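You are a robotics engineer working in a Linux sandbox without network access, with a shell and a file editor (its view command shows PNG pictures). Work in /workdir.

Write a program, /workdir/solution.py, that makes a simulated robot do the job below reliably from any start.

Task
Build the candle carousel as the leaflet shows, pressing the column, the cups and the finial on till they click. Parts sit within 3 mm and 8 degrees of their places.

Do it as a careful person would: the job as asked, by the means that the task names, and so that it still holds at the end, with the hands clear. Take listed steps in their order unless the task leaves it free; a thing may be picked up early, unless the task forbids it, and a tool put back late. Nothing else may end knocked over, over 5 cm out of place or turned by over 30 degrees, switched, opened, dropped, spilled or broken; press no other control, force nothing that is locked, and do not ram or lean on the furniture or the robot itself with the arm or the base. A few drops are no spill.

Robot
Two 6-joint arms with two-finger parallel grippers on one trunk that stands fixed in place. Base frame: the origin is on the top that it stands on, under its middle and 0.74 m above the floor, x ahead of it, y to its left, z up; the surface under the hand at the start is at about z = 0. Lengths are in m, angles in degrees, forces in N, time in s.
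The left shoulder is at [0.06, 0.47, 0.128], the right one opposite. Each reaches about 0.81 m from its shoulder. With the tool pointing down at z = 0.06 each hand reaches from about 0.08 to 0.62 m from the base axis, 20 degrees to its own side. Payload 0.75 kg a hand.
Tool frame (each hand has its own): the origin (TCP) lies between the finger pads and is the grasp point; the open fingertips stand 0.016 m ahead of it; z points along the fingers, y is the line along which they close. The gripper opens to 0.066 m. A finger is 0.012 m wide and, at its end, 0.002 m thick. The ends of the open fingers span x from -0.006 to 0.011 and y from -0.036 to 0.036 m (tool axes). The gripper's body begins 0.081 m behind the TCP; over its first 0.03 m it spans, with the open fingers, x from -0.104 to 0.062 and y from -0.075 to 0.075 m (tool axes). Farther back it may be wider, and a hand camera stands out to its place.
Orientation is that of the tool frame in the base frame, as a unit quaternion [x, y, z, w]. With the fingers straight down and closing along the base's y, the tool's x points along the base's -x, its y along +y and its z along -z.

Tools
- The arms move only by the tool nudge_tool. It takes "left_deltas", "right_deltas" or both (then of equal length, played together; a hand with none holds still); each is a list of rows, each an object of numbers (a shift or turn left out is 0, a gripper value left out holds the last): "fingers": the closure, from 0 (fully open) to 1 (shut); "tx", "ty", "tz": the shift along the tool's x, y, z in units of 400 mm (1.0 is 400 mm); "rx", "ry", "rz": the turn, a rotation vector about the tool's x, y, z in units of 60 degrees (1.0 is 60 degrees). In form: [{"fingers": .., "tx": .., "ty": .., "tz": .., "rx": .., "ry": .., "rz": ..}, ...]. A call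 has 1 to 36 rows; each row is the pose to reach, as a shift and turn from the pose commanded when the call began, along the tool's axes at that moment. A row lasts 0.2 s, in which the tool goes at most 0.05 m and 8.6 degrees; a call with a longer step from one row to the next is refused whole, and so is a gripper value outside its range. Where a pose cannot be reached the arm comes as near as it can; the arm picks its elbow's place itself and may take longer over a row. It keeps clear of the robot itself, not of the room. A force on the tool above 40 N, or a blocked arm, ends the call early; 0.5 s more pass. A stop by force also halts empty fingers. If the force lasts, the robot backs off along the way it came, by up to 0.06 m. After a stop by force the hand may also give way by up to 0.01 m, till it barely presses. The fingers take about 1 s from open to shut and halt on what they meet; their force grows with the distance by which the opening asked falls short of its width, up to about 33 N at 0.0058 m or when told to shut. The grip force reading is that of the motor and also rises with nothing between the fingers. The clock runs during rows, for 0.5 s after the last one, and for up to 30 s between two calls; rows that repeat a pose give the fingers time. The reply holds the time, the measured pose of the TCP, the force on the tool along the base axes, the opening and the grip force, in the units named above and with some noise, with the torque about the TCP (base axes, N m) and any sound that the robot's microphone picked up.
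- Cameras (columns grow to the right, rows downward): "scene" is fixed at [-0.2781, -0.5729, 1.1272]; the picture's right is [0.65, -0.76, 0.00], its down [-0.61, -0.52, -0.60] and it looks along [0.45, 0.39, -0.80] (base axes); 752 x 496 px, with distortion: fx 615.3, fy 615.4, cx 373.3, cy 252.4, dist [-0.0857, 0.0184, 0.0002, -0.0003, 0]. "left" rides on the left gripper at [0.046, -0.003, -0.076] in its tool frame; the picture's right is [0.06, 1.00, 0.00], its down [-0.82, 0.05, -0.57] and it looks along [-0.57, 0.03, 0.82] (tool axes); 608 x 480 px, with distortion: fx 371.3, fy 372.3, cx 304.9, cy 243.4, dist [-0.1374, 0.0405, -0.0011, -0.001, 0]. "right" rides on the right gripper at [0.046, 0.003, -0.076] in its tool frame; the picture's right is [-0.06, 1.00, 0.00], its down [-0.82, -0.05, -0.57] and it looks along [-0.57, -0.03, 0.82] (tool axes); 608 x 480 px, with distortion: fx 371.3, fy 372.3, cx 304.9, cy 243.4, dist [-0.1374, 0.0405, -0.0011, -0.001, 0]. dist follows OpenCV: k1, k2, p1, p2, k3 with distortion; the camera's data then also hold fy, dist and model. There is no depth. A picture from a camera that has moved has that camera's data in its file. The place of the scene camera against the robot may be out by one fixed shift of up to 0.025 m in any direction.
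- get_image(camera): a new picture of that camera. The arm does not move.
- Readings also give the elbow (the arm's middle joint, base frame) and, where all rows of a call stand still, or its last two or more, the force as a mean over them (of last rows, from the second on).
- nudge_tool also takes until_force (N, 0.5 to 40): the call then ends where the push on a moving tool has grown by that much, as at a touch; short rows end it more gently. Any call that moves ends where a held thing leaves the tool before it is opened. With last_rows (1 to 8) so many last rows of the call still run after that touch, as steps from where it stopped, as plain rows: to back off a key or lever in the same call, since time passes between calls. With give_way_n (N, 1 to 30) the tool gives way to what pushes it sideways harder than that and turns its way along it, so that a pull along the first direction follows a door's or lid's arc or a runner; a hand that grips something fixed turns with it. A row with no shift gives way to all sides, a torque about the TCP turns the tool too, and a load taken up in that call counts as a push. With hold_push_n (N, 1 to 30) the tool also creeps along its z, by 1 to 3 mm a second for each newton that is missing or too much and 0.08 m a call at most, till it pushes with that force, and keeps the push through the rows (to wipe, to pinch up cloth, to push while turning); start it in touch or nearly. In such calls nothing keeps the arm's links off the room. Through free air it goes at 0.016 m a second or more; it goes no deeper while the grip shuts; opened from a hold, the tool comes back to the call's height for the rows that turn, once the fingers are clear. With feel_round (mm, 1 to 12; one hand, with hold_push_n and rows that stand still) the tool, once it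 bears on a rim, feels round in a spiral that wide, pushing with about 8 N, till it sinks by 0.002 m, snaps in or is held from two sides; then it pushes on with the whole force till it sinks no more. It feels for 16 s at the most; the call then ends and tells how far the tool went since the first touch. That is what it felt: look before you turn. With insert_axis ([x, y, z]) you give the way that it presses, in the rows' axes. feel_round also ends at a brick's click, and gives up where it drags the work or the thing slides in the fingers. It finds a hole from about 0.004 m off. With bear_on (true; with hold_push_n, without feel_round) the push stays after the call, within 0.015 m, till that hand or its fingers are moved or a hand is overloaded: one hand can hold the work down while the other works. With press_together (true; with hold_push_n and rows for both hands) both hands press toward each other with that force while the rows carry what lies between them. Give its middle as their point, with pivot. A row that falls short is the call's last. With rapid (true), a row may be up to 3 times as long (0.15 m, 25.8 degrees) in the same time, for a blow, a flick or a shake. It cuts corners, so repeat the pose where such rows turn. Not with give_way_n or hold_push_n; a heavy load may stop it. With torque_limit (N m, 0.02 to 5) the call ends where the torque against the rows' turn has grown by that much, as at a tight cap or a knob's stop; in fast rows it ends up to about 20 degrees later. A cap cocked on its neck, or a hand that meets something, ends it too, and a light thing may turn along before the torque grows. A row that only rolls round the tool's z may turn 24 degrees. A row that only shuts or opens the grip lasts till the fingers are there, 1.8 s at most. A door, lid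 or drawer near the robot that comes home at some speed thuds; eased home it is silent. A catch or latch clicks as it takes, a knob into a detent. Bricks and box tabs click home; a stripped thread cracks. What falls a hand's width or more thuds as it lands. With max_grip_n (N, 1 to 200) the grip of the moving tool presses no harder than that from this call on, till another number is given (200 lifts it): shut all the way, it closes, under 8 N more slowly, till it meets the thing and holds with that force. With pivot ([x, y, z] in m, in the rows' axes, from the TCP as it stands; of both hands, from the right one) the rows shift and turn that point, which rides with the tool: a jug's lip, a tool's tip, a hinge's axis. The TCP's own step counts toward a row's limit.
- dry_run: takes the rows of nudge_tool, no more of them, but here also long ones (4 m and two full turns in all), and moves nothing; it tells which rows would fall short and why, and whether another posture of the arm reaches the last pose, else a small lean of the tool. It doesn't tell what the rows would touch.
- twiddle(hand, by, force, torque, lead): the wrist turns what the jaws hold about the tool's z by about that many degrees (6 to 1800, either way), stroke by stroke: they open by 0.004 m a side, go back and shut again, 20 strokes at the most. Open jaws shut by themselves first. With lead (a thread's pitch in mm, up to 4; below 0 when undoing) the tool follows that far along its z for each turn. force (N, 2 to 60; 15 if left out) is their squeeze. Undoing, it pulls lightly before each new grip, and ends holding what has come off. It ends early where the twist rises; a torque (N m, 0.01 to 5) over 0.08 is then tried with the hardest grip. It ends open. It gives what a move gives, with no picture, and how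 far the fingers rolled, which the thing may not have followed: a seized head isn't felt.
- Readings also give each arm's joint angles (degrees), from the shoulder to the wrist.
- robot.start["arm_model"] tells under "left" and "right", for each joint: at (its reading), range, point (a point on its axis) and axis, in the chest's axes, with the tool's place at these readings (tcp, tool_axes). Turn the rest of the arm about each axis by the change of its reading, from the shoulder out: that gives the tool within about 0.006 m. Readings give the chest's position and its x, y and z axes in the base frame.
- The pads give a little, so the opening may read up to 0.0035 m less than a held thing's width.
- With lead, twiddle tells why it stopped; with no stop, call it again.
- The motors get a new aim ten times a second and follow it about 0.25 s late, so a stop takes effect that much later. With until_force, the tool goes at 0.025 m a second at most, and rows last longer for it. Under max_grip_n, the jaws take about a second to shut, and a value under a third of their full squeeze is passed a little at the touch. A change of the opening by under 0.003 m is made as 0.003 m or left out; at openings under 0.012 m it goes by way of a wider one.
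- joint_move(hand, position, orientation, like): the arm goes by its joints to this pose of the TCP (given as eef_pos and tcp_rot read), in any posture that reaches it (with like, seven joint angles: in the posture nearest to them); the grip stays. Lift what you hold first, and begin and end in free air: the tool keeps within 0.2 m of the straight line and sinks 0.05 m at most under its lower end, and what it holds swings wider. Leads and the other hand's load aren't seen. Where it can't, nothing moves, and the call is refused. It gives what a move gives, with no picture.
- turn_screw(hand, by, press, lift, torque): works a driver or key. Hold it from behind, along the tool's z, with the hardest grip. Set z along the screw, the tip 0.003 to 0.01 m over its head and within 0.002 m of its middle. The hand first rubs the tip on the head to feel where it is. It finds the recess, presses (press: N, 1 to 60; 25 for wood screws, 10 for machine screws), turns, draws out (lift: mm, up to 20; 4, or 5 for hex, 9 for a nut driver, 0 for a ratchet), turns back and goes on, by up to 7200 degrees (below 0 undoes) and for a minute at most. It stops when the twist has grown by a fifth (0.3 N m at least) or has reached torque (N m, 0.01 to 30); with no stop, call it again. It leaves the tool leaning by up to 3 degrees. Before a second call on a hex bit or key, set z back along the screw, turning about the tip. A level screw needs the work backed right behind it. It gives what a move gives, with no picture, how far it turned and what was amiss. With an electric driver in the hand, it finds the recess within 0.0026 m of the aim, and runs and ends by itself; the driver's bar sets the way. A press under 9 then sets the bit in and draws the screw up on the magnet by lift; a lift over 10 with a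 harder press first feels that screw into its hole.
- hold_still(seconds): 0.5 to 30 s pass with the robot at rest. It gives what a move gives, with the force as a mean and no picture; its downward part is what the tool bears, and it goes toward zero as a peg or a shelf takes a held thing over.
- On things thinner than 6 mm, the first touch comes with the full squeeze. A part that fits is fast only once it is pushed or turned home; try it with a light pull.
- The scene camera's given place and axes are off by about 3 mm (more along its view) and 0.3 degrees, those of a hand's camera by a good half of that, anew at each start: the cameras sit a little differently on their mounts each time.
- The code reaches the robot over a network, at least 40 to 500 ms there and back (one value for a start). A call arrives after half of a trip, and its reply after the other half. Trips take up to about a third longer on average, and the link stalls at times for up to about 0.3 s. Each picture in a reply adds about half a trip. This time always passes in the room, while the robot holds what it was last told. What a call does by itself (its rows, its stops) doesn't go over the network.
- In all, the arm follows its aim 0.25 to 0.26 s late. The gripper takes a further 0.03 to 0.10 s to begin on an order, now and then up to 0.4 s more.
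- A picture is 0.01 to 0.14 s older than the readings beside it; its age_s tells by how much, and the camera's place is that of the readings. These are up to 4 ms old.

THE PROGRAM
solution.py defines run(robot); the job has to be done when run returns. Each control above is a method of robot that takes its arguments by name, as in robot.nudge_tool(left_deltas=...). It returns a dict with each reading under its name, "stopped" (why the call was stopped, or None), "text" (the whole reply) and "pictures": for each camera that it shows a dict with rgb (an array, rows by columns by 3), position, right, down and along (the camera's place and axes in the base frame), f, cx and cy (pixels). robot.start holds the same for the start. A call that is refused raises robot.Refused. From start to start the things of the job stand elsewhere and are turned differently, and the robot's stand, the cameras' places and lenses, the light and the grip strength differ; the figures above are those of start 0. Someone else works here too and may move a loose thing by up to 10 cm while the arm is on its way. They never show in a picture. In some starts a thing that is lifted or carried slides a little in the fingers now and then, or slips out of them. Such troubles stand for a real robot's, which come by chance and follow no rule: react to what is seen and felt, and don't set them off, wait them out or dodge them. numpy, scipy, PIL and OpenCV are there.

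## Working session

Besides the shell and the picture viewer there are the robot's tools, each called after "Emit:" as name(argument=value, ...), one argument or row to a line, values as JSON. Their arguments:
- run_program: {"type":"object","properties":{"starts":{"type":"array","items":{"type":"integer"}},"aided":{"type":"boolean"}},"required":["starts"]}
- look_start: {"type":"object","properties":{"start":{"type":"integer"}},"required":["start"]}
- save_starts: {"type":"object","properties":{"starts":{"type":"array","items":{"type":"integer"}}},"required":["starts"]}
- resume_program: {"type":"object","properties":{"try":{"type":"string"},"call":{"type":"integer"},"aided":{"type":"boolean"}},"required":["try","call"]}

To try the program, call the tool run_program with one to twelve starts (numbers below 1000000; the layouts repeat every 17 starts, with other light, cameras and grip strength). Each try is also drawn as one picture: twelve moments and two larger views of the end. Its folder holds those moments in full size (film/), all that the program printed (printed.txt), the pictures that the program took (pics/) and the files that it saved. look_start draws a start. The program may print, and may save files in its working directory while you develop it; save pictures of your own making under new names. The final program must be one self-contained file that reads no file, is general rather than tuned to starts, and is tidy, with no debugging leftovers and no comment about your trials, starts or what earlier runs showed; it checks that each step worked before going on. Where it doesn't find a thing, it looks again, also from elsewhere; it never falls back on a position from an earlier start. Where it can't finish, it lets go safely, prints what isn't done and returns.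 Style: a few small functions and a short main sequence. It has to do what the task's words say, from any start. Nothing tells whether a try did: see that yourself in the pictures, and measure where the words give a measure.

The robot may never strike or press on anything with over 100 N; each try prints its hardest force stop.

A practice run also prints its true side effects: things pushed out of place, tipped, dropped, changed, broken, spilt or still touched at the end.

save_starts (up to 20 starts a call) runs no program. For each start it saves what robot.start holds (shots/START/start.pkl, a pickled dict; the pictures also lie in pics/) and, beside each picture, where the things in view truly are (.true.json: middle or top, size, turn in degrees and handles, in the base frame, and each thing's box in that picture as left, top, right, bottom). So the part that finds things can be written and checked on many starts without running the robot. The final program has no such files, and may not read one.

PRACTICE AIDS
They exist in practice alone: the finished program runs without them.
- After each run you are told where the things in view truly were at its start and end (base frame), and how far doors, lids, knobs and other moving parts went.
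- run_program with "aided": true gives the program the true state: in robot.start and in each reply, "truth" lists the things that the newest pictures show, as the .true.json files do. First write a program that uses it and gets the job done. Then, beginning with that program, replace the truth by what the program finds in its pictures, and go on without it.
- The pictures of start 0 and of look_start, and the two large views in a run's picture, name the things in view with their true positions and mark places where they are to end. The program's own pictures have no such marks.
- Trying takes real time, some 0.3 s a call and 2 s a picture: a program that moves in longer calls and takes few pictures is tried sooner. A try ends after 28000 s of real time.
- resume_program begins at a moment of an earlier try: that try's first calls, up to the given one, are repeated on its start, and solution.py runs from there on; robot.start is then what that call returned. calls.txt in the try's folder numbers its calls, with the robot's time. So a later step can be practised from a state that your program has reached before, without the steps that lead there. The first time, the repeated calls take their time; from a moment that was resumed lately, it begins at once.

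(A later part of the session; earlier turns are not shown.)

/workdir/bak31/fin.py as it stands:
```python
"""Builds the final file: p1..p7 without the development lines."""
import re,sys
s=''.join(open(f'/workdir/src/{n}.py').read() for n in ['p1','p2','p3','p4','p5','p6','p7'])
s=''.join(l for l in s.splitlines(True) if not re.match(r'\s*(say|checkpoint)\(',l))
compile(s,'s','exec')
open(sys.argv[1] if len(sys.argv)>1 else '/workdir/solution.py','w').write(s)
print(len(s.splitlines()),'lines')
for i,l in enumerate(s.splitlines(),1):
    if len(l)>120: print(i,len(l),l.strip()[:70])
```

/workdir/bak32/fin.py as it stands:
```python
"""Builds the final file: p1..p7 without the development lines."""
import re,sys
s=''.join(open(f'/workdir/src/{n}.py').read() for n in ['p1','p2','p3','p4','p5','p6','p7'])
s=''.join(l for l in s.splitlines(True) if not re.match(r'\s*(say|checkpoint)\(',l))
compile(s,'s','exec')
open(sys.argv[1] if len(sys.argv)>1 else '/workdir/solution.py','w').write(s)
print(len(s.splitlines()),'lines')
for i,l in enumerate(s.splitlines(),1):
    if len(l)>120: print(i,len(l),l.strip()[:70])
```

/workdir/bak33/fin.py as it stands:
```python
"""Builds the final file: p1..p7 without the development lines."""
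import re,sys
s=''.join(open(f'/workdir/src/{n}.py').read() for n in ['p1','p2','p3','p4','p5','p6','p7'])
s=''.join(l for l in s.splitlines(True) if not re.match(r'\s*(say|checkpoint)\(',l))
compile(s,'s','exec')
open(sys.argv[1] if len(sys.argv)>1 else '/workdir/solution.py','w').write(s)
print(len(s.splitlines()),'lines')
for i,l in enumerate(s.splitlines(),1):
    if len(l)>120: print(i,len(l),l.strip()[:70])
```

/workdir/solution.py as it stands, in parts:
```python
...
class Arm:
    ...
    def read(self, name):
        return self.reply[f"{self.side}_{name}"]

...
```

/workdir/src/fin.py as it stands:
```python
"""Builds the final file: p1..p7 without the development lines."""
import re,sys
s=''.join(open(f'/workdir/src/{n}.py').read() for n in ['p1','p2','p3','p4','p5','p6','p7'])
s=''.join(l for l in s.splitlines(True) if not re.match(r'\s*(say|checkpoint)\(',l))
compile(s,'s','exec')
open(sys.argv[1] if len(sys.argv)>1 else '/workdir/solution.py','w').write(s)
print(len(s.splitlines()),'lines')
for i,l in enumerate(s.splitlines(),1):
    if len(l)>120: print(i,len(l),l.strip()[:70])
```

```bash
cd /workdir/src; export OMP_NUM_THREADS=1; for r in 463 465; do grep -B4 "SETBACK a vane" ../runs/033_start$r/say.txt | cut -c1-150; done; for d in ../runs/033_*; do echo -n "${d: -3}: snaps $(grep -c 'heard: snap' $d/say.txt); "; done; echo; ls ../runs/033_start458/film; ls -ld --time-style=full-iso ../runs/033_* | awk '{print $7,$9}' | cut -c1-8,19- | tr '\n' ' '
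```

```text
[1023 1717s] refit vane 0.95 [-0.9 -0.6 -0.8] [397.3 370.5  40.5] t2.2@0 y-0.1
[1026 1720s] refit vane 0.94 [-0.1  1.4  1.5] [397.2 371.9  42. ] t2.6@5 y-0.5
[1030 1725s] grasp err [ 1.1 -0.   1.7] [2.4, -0.9, 1.4] [  -0.9    8.4  117.1   35.    62.6 -109.3]
[1033 1729s] hold vane 0.84 1 open 0.0108 [0.9 0.  0. ] [-0.3 -2.   0.5]
[1036 1737s] SETBACK a vane sticks in its rack
[669 1055s] refit vane 0.94 [0.  0.7 2.4] [ 401.7 -255.8   40.1] t3.5@11 y-2.2
[672 1059s] refit vane 0.89 [1.  0.9 0.9] [ 402.7 -254.9   40.9] t0.8@27 y2.3
[675 1063s] grasp err [-0.5 -0.  -0.1] [2.5, 1.8, -0.7] [ 47.1  35.   79.8 -31.   99.2 139.2]
[678 1066s] hold vane 0.79 1 open 0.0108 [ 0.5 -0.1 -1. ] [ 0.2 -4.6  1.2]
[681 1074s] SETBACK a vane sticks in its rack
452: snaps 7; 453: snaps 7; 454: snaps 7; 455: snaps 7; 456: snaps 7; 457: snaps 7; 458: snaps 7; 459: snaps 7; 460: snaps 7; 462: snaps 7; 463: snaps 7; 465: snaps 7; 
00_0s.png
01_56s.png
02_111s.png
03_188s.png
04_321s.png
05_517s.png
06_714s.png
07_929s.png
08_1143s.png
09_1409s.png
10_1732s.png
11_2094s.png
10:41:23 ../runs/033_start452 10:43:51 ../runs/033_start453 10:35:41 ../runs/033_start454 10:36:14 ../runs/033_start455 10:39:58 ../runs/033_start456 10:39:35 ../runs/033_start457 10:43:46 ../runs/033_start458 10:39:16 ../runs/033_start459 10:39:57 ../runs/033_start460 10:37:43 ../runs/033_start462 10:46:49 ../runs/033_start463 10:37:31 ../runs/033_start465 
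```

```bash
cd /workdir/src; export OMP_NUM_THREADS=1; timeout 300 python dr.py 033_start463 1033f 033_start465 678f; ls -la /tmp/a.png; grep -n "foot_share" p*.py* 2>/dev/null | head; ls
```

```text
-rw-r--r-- 1 agent agent 348777 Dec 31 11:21 /tmp/a.png
p6.py:131:def foot_share(arm):
p6.py:158:    if part.is_racked() and foot_share(arm) < 0.4:
bak25
dbg.py
dr.py
e1.py
ed.py
fin.py
ld.py
ls1.py
mk.py
p1.py
p2.py
p2a.py
p3.py
p3_old.py
p4.py
p5.py
p5_old.py
p5_v2.py
p6.py
p6_v2.py
p7.py
pk.py
plot.py
t1.py
t10.py
t11.py
t12.py
t13.py
t14.py
t15.py
t16.py
t17.py
t18.py
t19.py
t2.py
t20.py
t21.py
t22.py
t23.py
t24.py
t25.py
t26.py
t27.py
t28.py
t29.py
t3.py
t30.py
t31.py
t32.py
t33.py
t34.py
t35.py
t36.py
t37.py
t38.py
t39.py
t4.py
t40.py
t41.py
t42.py
t43.py
t44.py
t45.py
t46.py
t47.py
t48.py
t49.py
t5.py
t50.py
t51.py
t52.py
t53.py
t54.py
t55.py
t56.py
t57.py
t58.py
t59.py
t6.py
t60.py
t61.py
t62.py
t63.py
t64.py
t7.py
t8.py
t9.py
x1.py
x2.py
x3.py
x4.py
x6.py
x7.py
x8.py
x9.py
```

```bash
cd /workdir/src; export OMP_NUM_THREADS=1; cat t62.py; timeout 400 python t62.py 033
```

```text
from ld import *
import re
m=full()
def share(view,kind,pose):
    points, normals = m.outline(view, m.placed(pose, kind.pieces))
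    f12 = m.apply(m.inv(pose), points)[:, 2] < kind.corners[:, 2].min() + 0.012
    g, s = m.find_edges(view, view.likeness(kind), points[f12], normals[f12], 0, 3)
    return round(float(np.mean(s>2.5)),2), round(float(np.mean((abs(g) < 1.5) & (s > 2.5))),2)
res=[]
for d in sorted(sum([glob.glob(f'/workdir/runs/{r}*') for r in sys.argv[1:]],[])):
    run=d.split('/')[-1]
    try: L=loadlog(run)
    except Exception: continue
    V=views(run,m); want=False; ns=[]
    for l in open(d+'/say.txt'):
        mm=re.match(r'\[(\d+) \d+s\] (.*)',l)
        if not mm: continue
        if mm[2].startswith('MOVE'): want=bool(re.match(r'MOVE (vane) \w+ from \[.*?\] t\d\.',mm[2]))
        if want and mm[2].startswith('hold'): ns.append(int(mm[1])); want=False
    for n in ns:
        D=[e[2] for e in L if e[1]=='draw' and e[0]==n][0]; k=m.KINDS[D['kind']]
        res.append((*share(V.n(n),k,D['pose']),run[-3:],n))
print(len(res),sorted(res)[:12]); print(sorted(res,key=lambda r:r[1])[:8])
74 [(0.07, 0.07, '465', 678), (0.14, 0.07, '463', 1033), (0.48, 0.48, '465', 866), (0.57, 0.43, '454', 800), (0.61, 0.57, '452', 789), (0.83, 0.78, '453', 990), (0.83, 0.79, '458', 988), (0.86, 0.67, '455', 853), (0.93, 0.0, '465', 945), (0.97, 0.97, '458', 893), (0.98, 0.86, '465', 815), (1.0, 0.33, '462', 892)]
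[(0.93, 0.0, '465', 945), (0.14, 0.07, '463', 1033), (0.07, 0.07, '465', 678), (1.0, 0.33, '462', 892), (0.57, 0.43, '454', 800), (1.0, 0.45, '465', 716), (0.48, 0.48, '465', 866), (1.0, 0.52, '457', 989)]
```

View /tmp/a.png

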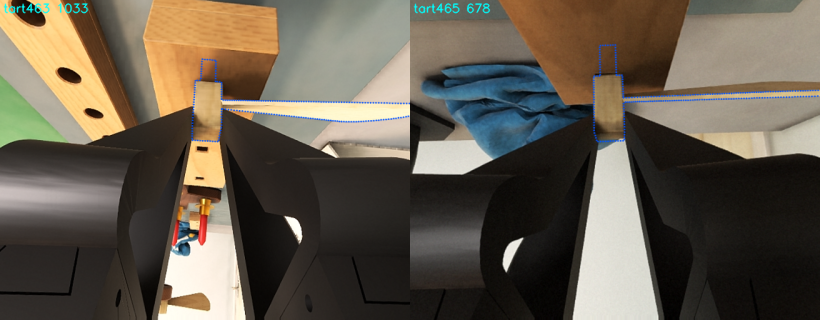

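```bash
cd /workdir/src; sed -n 95,215p p6.py; /workdir/sy 033_start465 660 760 | cut -c1-200 | head -80
```

```text
    amiss = HANDLING[seat.kind].clicks or not sits_in(seat, pose, leeway)
    if shown > 0.2 and seat in shop.built and (not there or (amiss and share > 0.62)):
        shop.built.remove(seat)
    if shown > 0.2 and there and shop.missing(seat.kind) and seat not in shop.built:
        shop.loose.append(loose_part(seat.kind, pose)) if amiss else shop.built.append(seat)


# ------------------------------------------------------- taking and fitting

CAPTURE = 1.6 * MM      # how far a peg may be off its hole
OVERSHOOT = 7 * MM      # how far the hand may pass its goal before the part is taken to have slid in it
DRIFT = 2 * MM          # how far the hand may stray after the touch before the part is taken to tip over in it
HARDEST_PUSH = 33       # newtons
FORK, FORK_OPENING = np.array([0.0028, 0, 0.006]), 0.013    # where the finial's tip lies between pressing fingers


def nearest_grip(part, tool, grip):
    """The tool pose for a grip, turned about a round part's axis to lie nearest to the given one."""
    tools = part.pose @ turn("z", np.arange(0, 360, part.kind.period or 1)) @ grip
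    return tools[norm(rotation_vector(inv(tool) @ tools), axis=1).argmin()]


def close_in(arm, tool):
    arm.settle(tool @ shift(z=-0.017), within=1.5 * MM)
    arm.glide(tool @ shift(z=-0.003), 0.25)
    arm.settle(tool, within=0.8 * MM)
    if norm((arm.tool() - tool)[:3, 3]) > 4 * MM:
        raise Setback(f"the {arm.side} hand does not get to its place")


def open_round(arm, relief, kind, joints):
    """Opens the fingers enough for a part, less generously where room is short."""
    opening = HANDLING[kind].width + SLACK
    arm.set_opening(opening if relief.admits(arm, joints, opening, 0)[0] else opening - SLACK / 2)


def foot_share(arm):
    """How much of the outline of the load's lower end the camera sees."""
    view, kind = check_hold(arm), arm.load.kind
    pose = view.pose @ inv(arm.lens()) @ arm.load.pose
    points, normals = outline(view, placed(pose, kind.pieces))
    foot = apply(inv(pose), points)[:, 2] < kind.corners[:, 2].min() + 0.012
    _, strengths = find_edges(view, view.likeness(kind), points[foot], normals[foot], 0, 3)
    return np.mean(strengths > 2.5)


def take(shop, arm, part, grip):
    """Picks a loose part up; if it sticks in its rack and lifts that too, both are set down again."""
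    tool, relief = part.pose @ grip, shop.relief([part], part.floor())
    travel(arm, shop.relief(), arm.solve(tool @ shift(z=-STAND_OFF)))
    open_wide(arm, relief)
    views = [arm.look()]
    refit(shop, part, views)
    open_round(arm, relief, part.kind, arm.solve(tool))
    arm.glide(nearest_grip(part, tool, grip) @ shift(z=-0.022))
    refit(shop, part, views + [arm.look()])
    tool = nearest_grip(part, tool, grip)
    close_in(arm, tool)
    say("grasp err", (inv(tool) @ arm.tool())[:3, 3] / MM, arm.read("wrist_force"), arm.joints())
    shop.loose.remove(part)
    arm.load, arm.clicked = Part(part.kind, squared(part.kind, inv(arm.tool()) @ part.pose)), False
    arm.set_opening(0)
    arm.glide(shift(z=LIFT) @ tool, 0.25)
    if part.is_racked() and foot_share(arm) < 0.4:
        arm.glide(tool, 0.15)
        let_go(arm, relief)
        raise Setback(f"a {part.kind.name} sticks in its rack")


def withdraw(arm):
    """Draws the hand back along its fingers, as far as the arm lets it."""
    tools = np.array([arm.tool() @ shift(z=-share * STAND_OFF) for share in np.linspace(1, 0.3, 8)])
    arm.glide(tools[in_range(arm.solve(tools), 2).argmax()], 0.3)


def let_go(arm, relief):
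    kind, arm.load = arm.load.kind, None
    open_round(arm, relief, kind, arm.joints())
    withdraw(arm)


def best_place(shop, arm, places):
    """The first of these places that the arm can bring its load to, with the handiest turn about its axis."""
    for place in places:
        costs, spins = placing_costs(shop, arm, place)
        if np.isfinite(costs.min()):
            return place, spins[costs.argmin()]
    raise Setback(f"the {arm.load.kind.name} cannot be set down as it is held")


def spy_on_host(shop, arm, seat, tool, view):
    """Moves to where the camera sees the seat and its host past the fingers and the load."""
    steps = shop.dice.uniform([-70, -90, -90, 0, -35, 0], [20, 90, 20, 0, 15, 0], (600, 6)) * shop.dice.random((600, 1))
    tools = np.array([tool @ motion(step * [MM, MM, MM, 1, 1, 1]) for step in steps])
    rim = apply(seat.pose, np.r_[ring(0.016, 0, 12), ring(0.004, HANDLING[seat.kind].entry, 12)])
    host, relief, joints, merit = seat.host.skin()[::5], shop.relief(), arm.solve(tools), -norm(steps, axis=1) / 400
    for index, camera in enumerate(tools @ arm.lens()):
        view.pose = camera
        merit[index] += 0.7 * view.shows(view.project(rim)).mean() + view.shows(view.project(host)).mean()
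    merit[~in_range(joints, -6)] -= 0.5
    merit[~relief.admits(arm, joints, arm.read("opening"), ROOMY, arm.load)] = -np.inf
    if np.isinf(merit.max()):
        raise Setback(f"the seat of the {seat.kind.name} cannot be looked at")
    travel(arm, relief, joints[merit.argmax()])


def sink(arm, how, tip, goal):
    """Lowers a point of the tool to the goal, steering while it is free and pressing where it is held up.

    Gives how far above the goal it ends, and where it first touched."""
    def gap():
        return apply(arm.tool(), [tip])[0] - goal

    plunge, height = arm.plunger(tip), gap()[2]
    depth, aside, force, touch, waits = 0, np.zeros(2), 0, None, 4
    while not arm.clicked and arm.read("wrist_force")[2] < HARDEST_PUSH and gap()[2] > -OVERSHOOT:
        held_up = depth - (height - gap()[2]) > 4.5 * MM
        if touch is None and (held_up or gap()[2] < how.entry - MM):
            touch = gap()[:2]
        drift = np.zeros(2) if touch is None else gap()[:2] - touch
        if touch is None:
660  down 32 2 [-0 -0.4 -1.6] [-0.2, 0.8, 5.6]
660 end [-0 -0.4 -1.6] 5.6 False
661 touch vane True [0.4 0.1]
665 host hub 0.75 0.69 [-0.1 0.5 -0.2] [329 108 186] t2.8@-35 y-1.0 1
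665 examine vane 0.90 0.85 [0.2 2.3 -1] 2.8
665 MOVE vane right from [401 -256 37] t2.7@25 y-0.4 to [303 124 206] t0.2@-82 y149 True lean 45
669 refit vane 0.94 [0 0.7 2.4] [401 -255 40] t3.5@11 y-2.2
672 refit vane 0.89 [1 0.9 0.9] [402 -254 40] t0.8@27 y2.3
675 grasp err [-0.5 -0 -0.1] [2.5, 1.8, -0.7] [47 35 79 -31 99 139]
678 hold vane 0.79 1 open 0.0108 [0.5 -0.1 -1] [0.2 -4.6 1.2]
681 SETBACK a vane sticks in its rack
693 host star base 0.85 0.65 [-1.1 0.9 0.4] [329 107 12] t0.3@91 y-0.4 1
693 examine candle 0.91 0.86 [-2.5 0 -0.2] 2.4
693 examine candle 0.88 0.53 [-1.4 -2.7 0] 1.6
693 examine candle 0.92 0.64 [-0.1 0.1 0.1] 0.2
693 examine candle 0.95 0.74 [0 0.2 -0.2] 0.2
693 examine candle 0.98 0.43 [0.4 0.2 -0.1] 0.4
693 host hub 0.81 0.89 [0.8 -1.7 -0.3] [328 108 186] t2.7@-18 y-1.4 1
693 examine vane 0.17 0.71 [1.3 -10 1.3] 3.5
693 examine vane 0.13 0.85 [0.6 -0.6 1.1] 3.7
693 examine vane 0.20 0.72 [0.9 0.6 0.6] 0.8
693 examine vane 0.16 0.94 [0.8 0.8 3.6] 2.0
693 examine vane 0.34 0.51 [4.8 2 2.5] 7.1
693 examine vane 0.96 0.86 [0.3 -0.3 0.3] 1.0
699 confirm vane 1.08 0.98 1 [403 -255 38] t2.9@16 y3.1
699 confirm vane 0.80 0.69 1 [402 -251 21] t103@-82 y5.3
699 confirm vane 0.78 0.70 1 [405 -262 42] t77@98 y5.5
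699 confirm vane 0.75 0.71 1 [411 -255 33] t163@-118 y1.9
699 search [0.4 -0.2 0] 0 [] ['[403 -255 38] t2.9@16 y3.1']
702 confirm vane 1.08 0.98 1 [403 -255 38] t2.9@16 y3.1
702 confirm vane 0.80 0.69 1 [402 -251 21] t103@-82 y5.3
702 confirm vane 0.78 0.70 1 [405 -262 42] t77@98 y5.5
702 confirm vane 0.78 0.69 1 [411 -255 32] t163@-117 y1.9
702 search [0.4 -0.2 0] 3 [] ['[403 -255 38] t2.9@16 y3.1']
702 MOVE vane right from [403 -255 38] t2.9@16 y3.1 to [303 123 206] t0.6@59 y148 True lean 45
706 refit vane 0.94 [0.3 -0.3 1.2] [403 -255 39] t3.5@17 y1.6
709 refit vane 0.92 [0.9 1.6 1.1] [404 -254 41] t1.0@41 y5.8
713 grasp err [-0.1 -0 0] [0.6, 1.4, -0.1] [47 34 81 -32 97 137]
716 hold vane 0.88 1 open 0.0108 [0.6 -0.1 -1.5] [0.6 -4.9 1.5]
717 hold vane 0.88 1 open 0.0108 [0.6 -0 -1.6] [0.5 0.1 1.5]
717 to [303 123 206] t0.6@59 y148 True
720 hold vane 0.82 1 open 0.0108 [0.1 0.2 -0.7] [-0.4 -0.1 1.1]
720 host hub 0.86 0.65 [0.4 0.3 -0] [329 108 186] t2.8@-37 y-0.8 1
723 hold vane 0.84 1 open 0.0108 [0.6 0 1.5] [0.4 6.4 0.1]
723 host hub 0.75 0.26 [-0.8 -1.2 0.8] [328 107 187] t3.2@-29 y-0.6 1
724 hover [0 0] [-0.6 -0.5 23] [71 28 55 -13 51 14]
725  down 2.5 0 [-0.4 -0.9 19] [0.3, 4.2, 0.8]
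726  down 2.5 0 [-0.4 -1 19] [0.9, 2.9, 0.1]
727  down 2.5 0 [-0.1 -0.4 19] [2.0, 5.0, 2.2]
728  down 5.0 0 [-0.1 0.9 20] [2.1, 4.0, 1.4]
729  down 5.0 0 [-0.1 0.8 20] [0.1, 4.2, 1.6]
730  down 5.0 0 [-0.1 0.7 20] [1.9, 4.6, 1.3]
731  down 7.5 0 [-0.4 -0.1 14] [1.3, 1.8, 0.2]
732  down 10 0 [-0.1 -0.1 13] [1.3, 5.5, 2.4]
733  down 12 0 [-0 0.3 11] [2.4, 7.0, 3.6]
734  down 15 0 [0.2 0.7 11] [2.0, 5.1, 3.4]
735  down 17 0 [0.1 0.6 11] [1.8, 5.4, 4.2]
736  down 17 2 [-0 0.4 11] [-0.7, 0.3, 4.7]
736 end [-0 0.4 11] 4.7 False
737 touch vane False [-0.4 -0.1]
739 hold vane 0.86 1 open 0.0108 [-1.1 -0.1 2.9] [0.1 -0.2 -0.1]
739 host hub 0.76 0.21 [0.5 0.1 -0.5] [328 107 187] t0.8@11 y-5.8 1
747 hover [1 1.5] [0.3 0.4 28] [71 29 51 -13 53 18]
748  down 2.5 0 [0.3 0.3 26] [1.3, 3.0, 2.2]
749  down 5.0 0 [-0.1 0.5 22] [1.7, 5.5, 1.7]
750  down 7.5 0 [-0.3 0.3 17] [1.8, 5.3, 1.3]
751  down 10 0 [-0.2 0.7 14] [1.7, 5.3, 1.4]
752  down 12 0 [0 0.9 14] [1.4, 6.1, 3.2]
753  down 15 0 [0.1 0.9 14] [2.0, 6.6, 3.8]
754  down 17 0 [-0.1 0.5 14] [2.2, 5.0, 4.2]
755  down 20 0 [0.1 0.9 14] [1.3, 5.3, 5.0]
756  down 20 2 [0.1 0.7 14] [1.0, 4.9, 6.4]
756 end [0.1 0.7 14] 6.4 False
757 touch vane False [-0.2 0.7]
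759 hold vane 0.86 1 open 0.0108 [0 -0.1 0.1] [-0.1 0.3 -0]
759 host hub 0.76 0.28 [-0.2 -0.2 0.3] [328 107 187] t0.9@25 y-6.9 1
760 hover [-0.5 -2] [-0.1 0.2 26] [73 29 51 -19 56 23]
```

```bash
cd /workdir/src; export OMP_NUM_THREADS=1; python fin.py; wc /workdir/solution.py; cd /workdir; python - <<'E'
import ast,re,collections
s=open('/workdir/solution.py').read()
t=ast.parse(s)
names=collections.Counter(re.findall(r'[A-Za-z_]\w*',s))
for n in ast.walk(t):
    if isinstance(n,(ast.FunctionDef,ast.ClassDef)) and names[n.name]<2: print('unused',n.name)
    if isinstance(n,ast.Name) and isinstance(n.ctx,ast.Store) and names[n.id]<2: print('unused var',n.id,n.lineno)
    if isinstance(n,(ast.Import,ast.ImportFrom)):
        for a in n.names:
            if names[a.asname or a.name]<2: print('unused import',a.name)
for f in ast.walk(t):
    if isinstance(f,ast.FunctionDef):
        st={n.id for n in ast.walk(f) if isinstance(n,ast.Name) and isinstance(n.ctx,ast.Store)}|{a.arg for a in f.args.args}
        ld={n.id for n in ast.walk(f) if isinstance(n,ast.Name) and isinstance(n.ctx,ast.Load)}
        u=st-ld-{'_','self'}
        if u: print(f.name,u)
L=sorted((f.end_lineno-f.lineno+1,f.name) for f in ast.walk(t) if isinstance(f,ast.FunctionDef))
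print(len(L),L[-10:])
E
grep -nE "say\(|log\(|print\(|open\(|truth|pickle|trial|start [0-9]|debug" /workdir/solution.py
```

```text
1791 lines
 1791 11164 90731 /workdir/solution.py
unused run
unused __post_init__
172 [(22, 'detour'), (22, 'fit'), (22, 'outline'), (24, 'guesses'), (25, 'calibrate'), (27, 'fit_outlines'), (28, 'insert'), (28, 'turn_fan'), (29, 'press_finial'), (31, 'sink')]
1778:    print("Not fitted: " + ", ".join(undone) if undone else "The carousel is built.")
1789:            print("Setback:", trouble)
```

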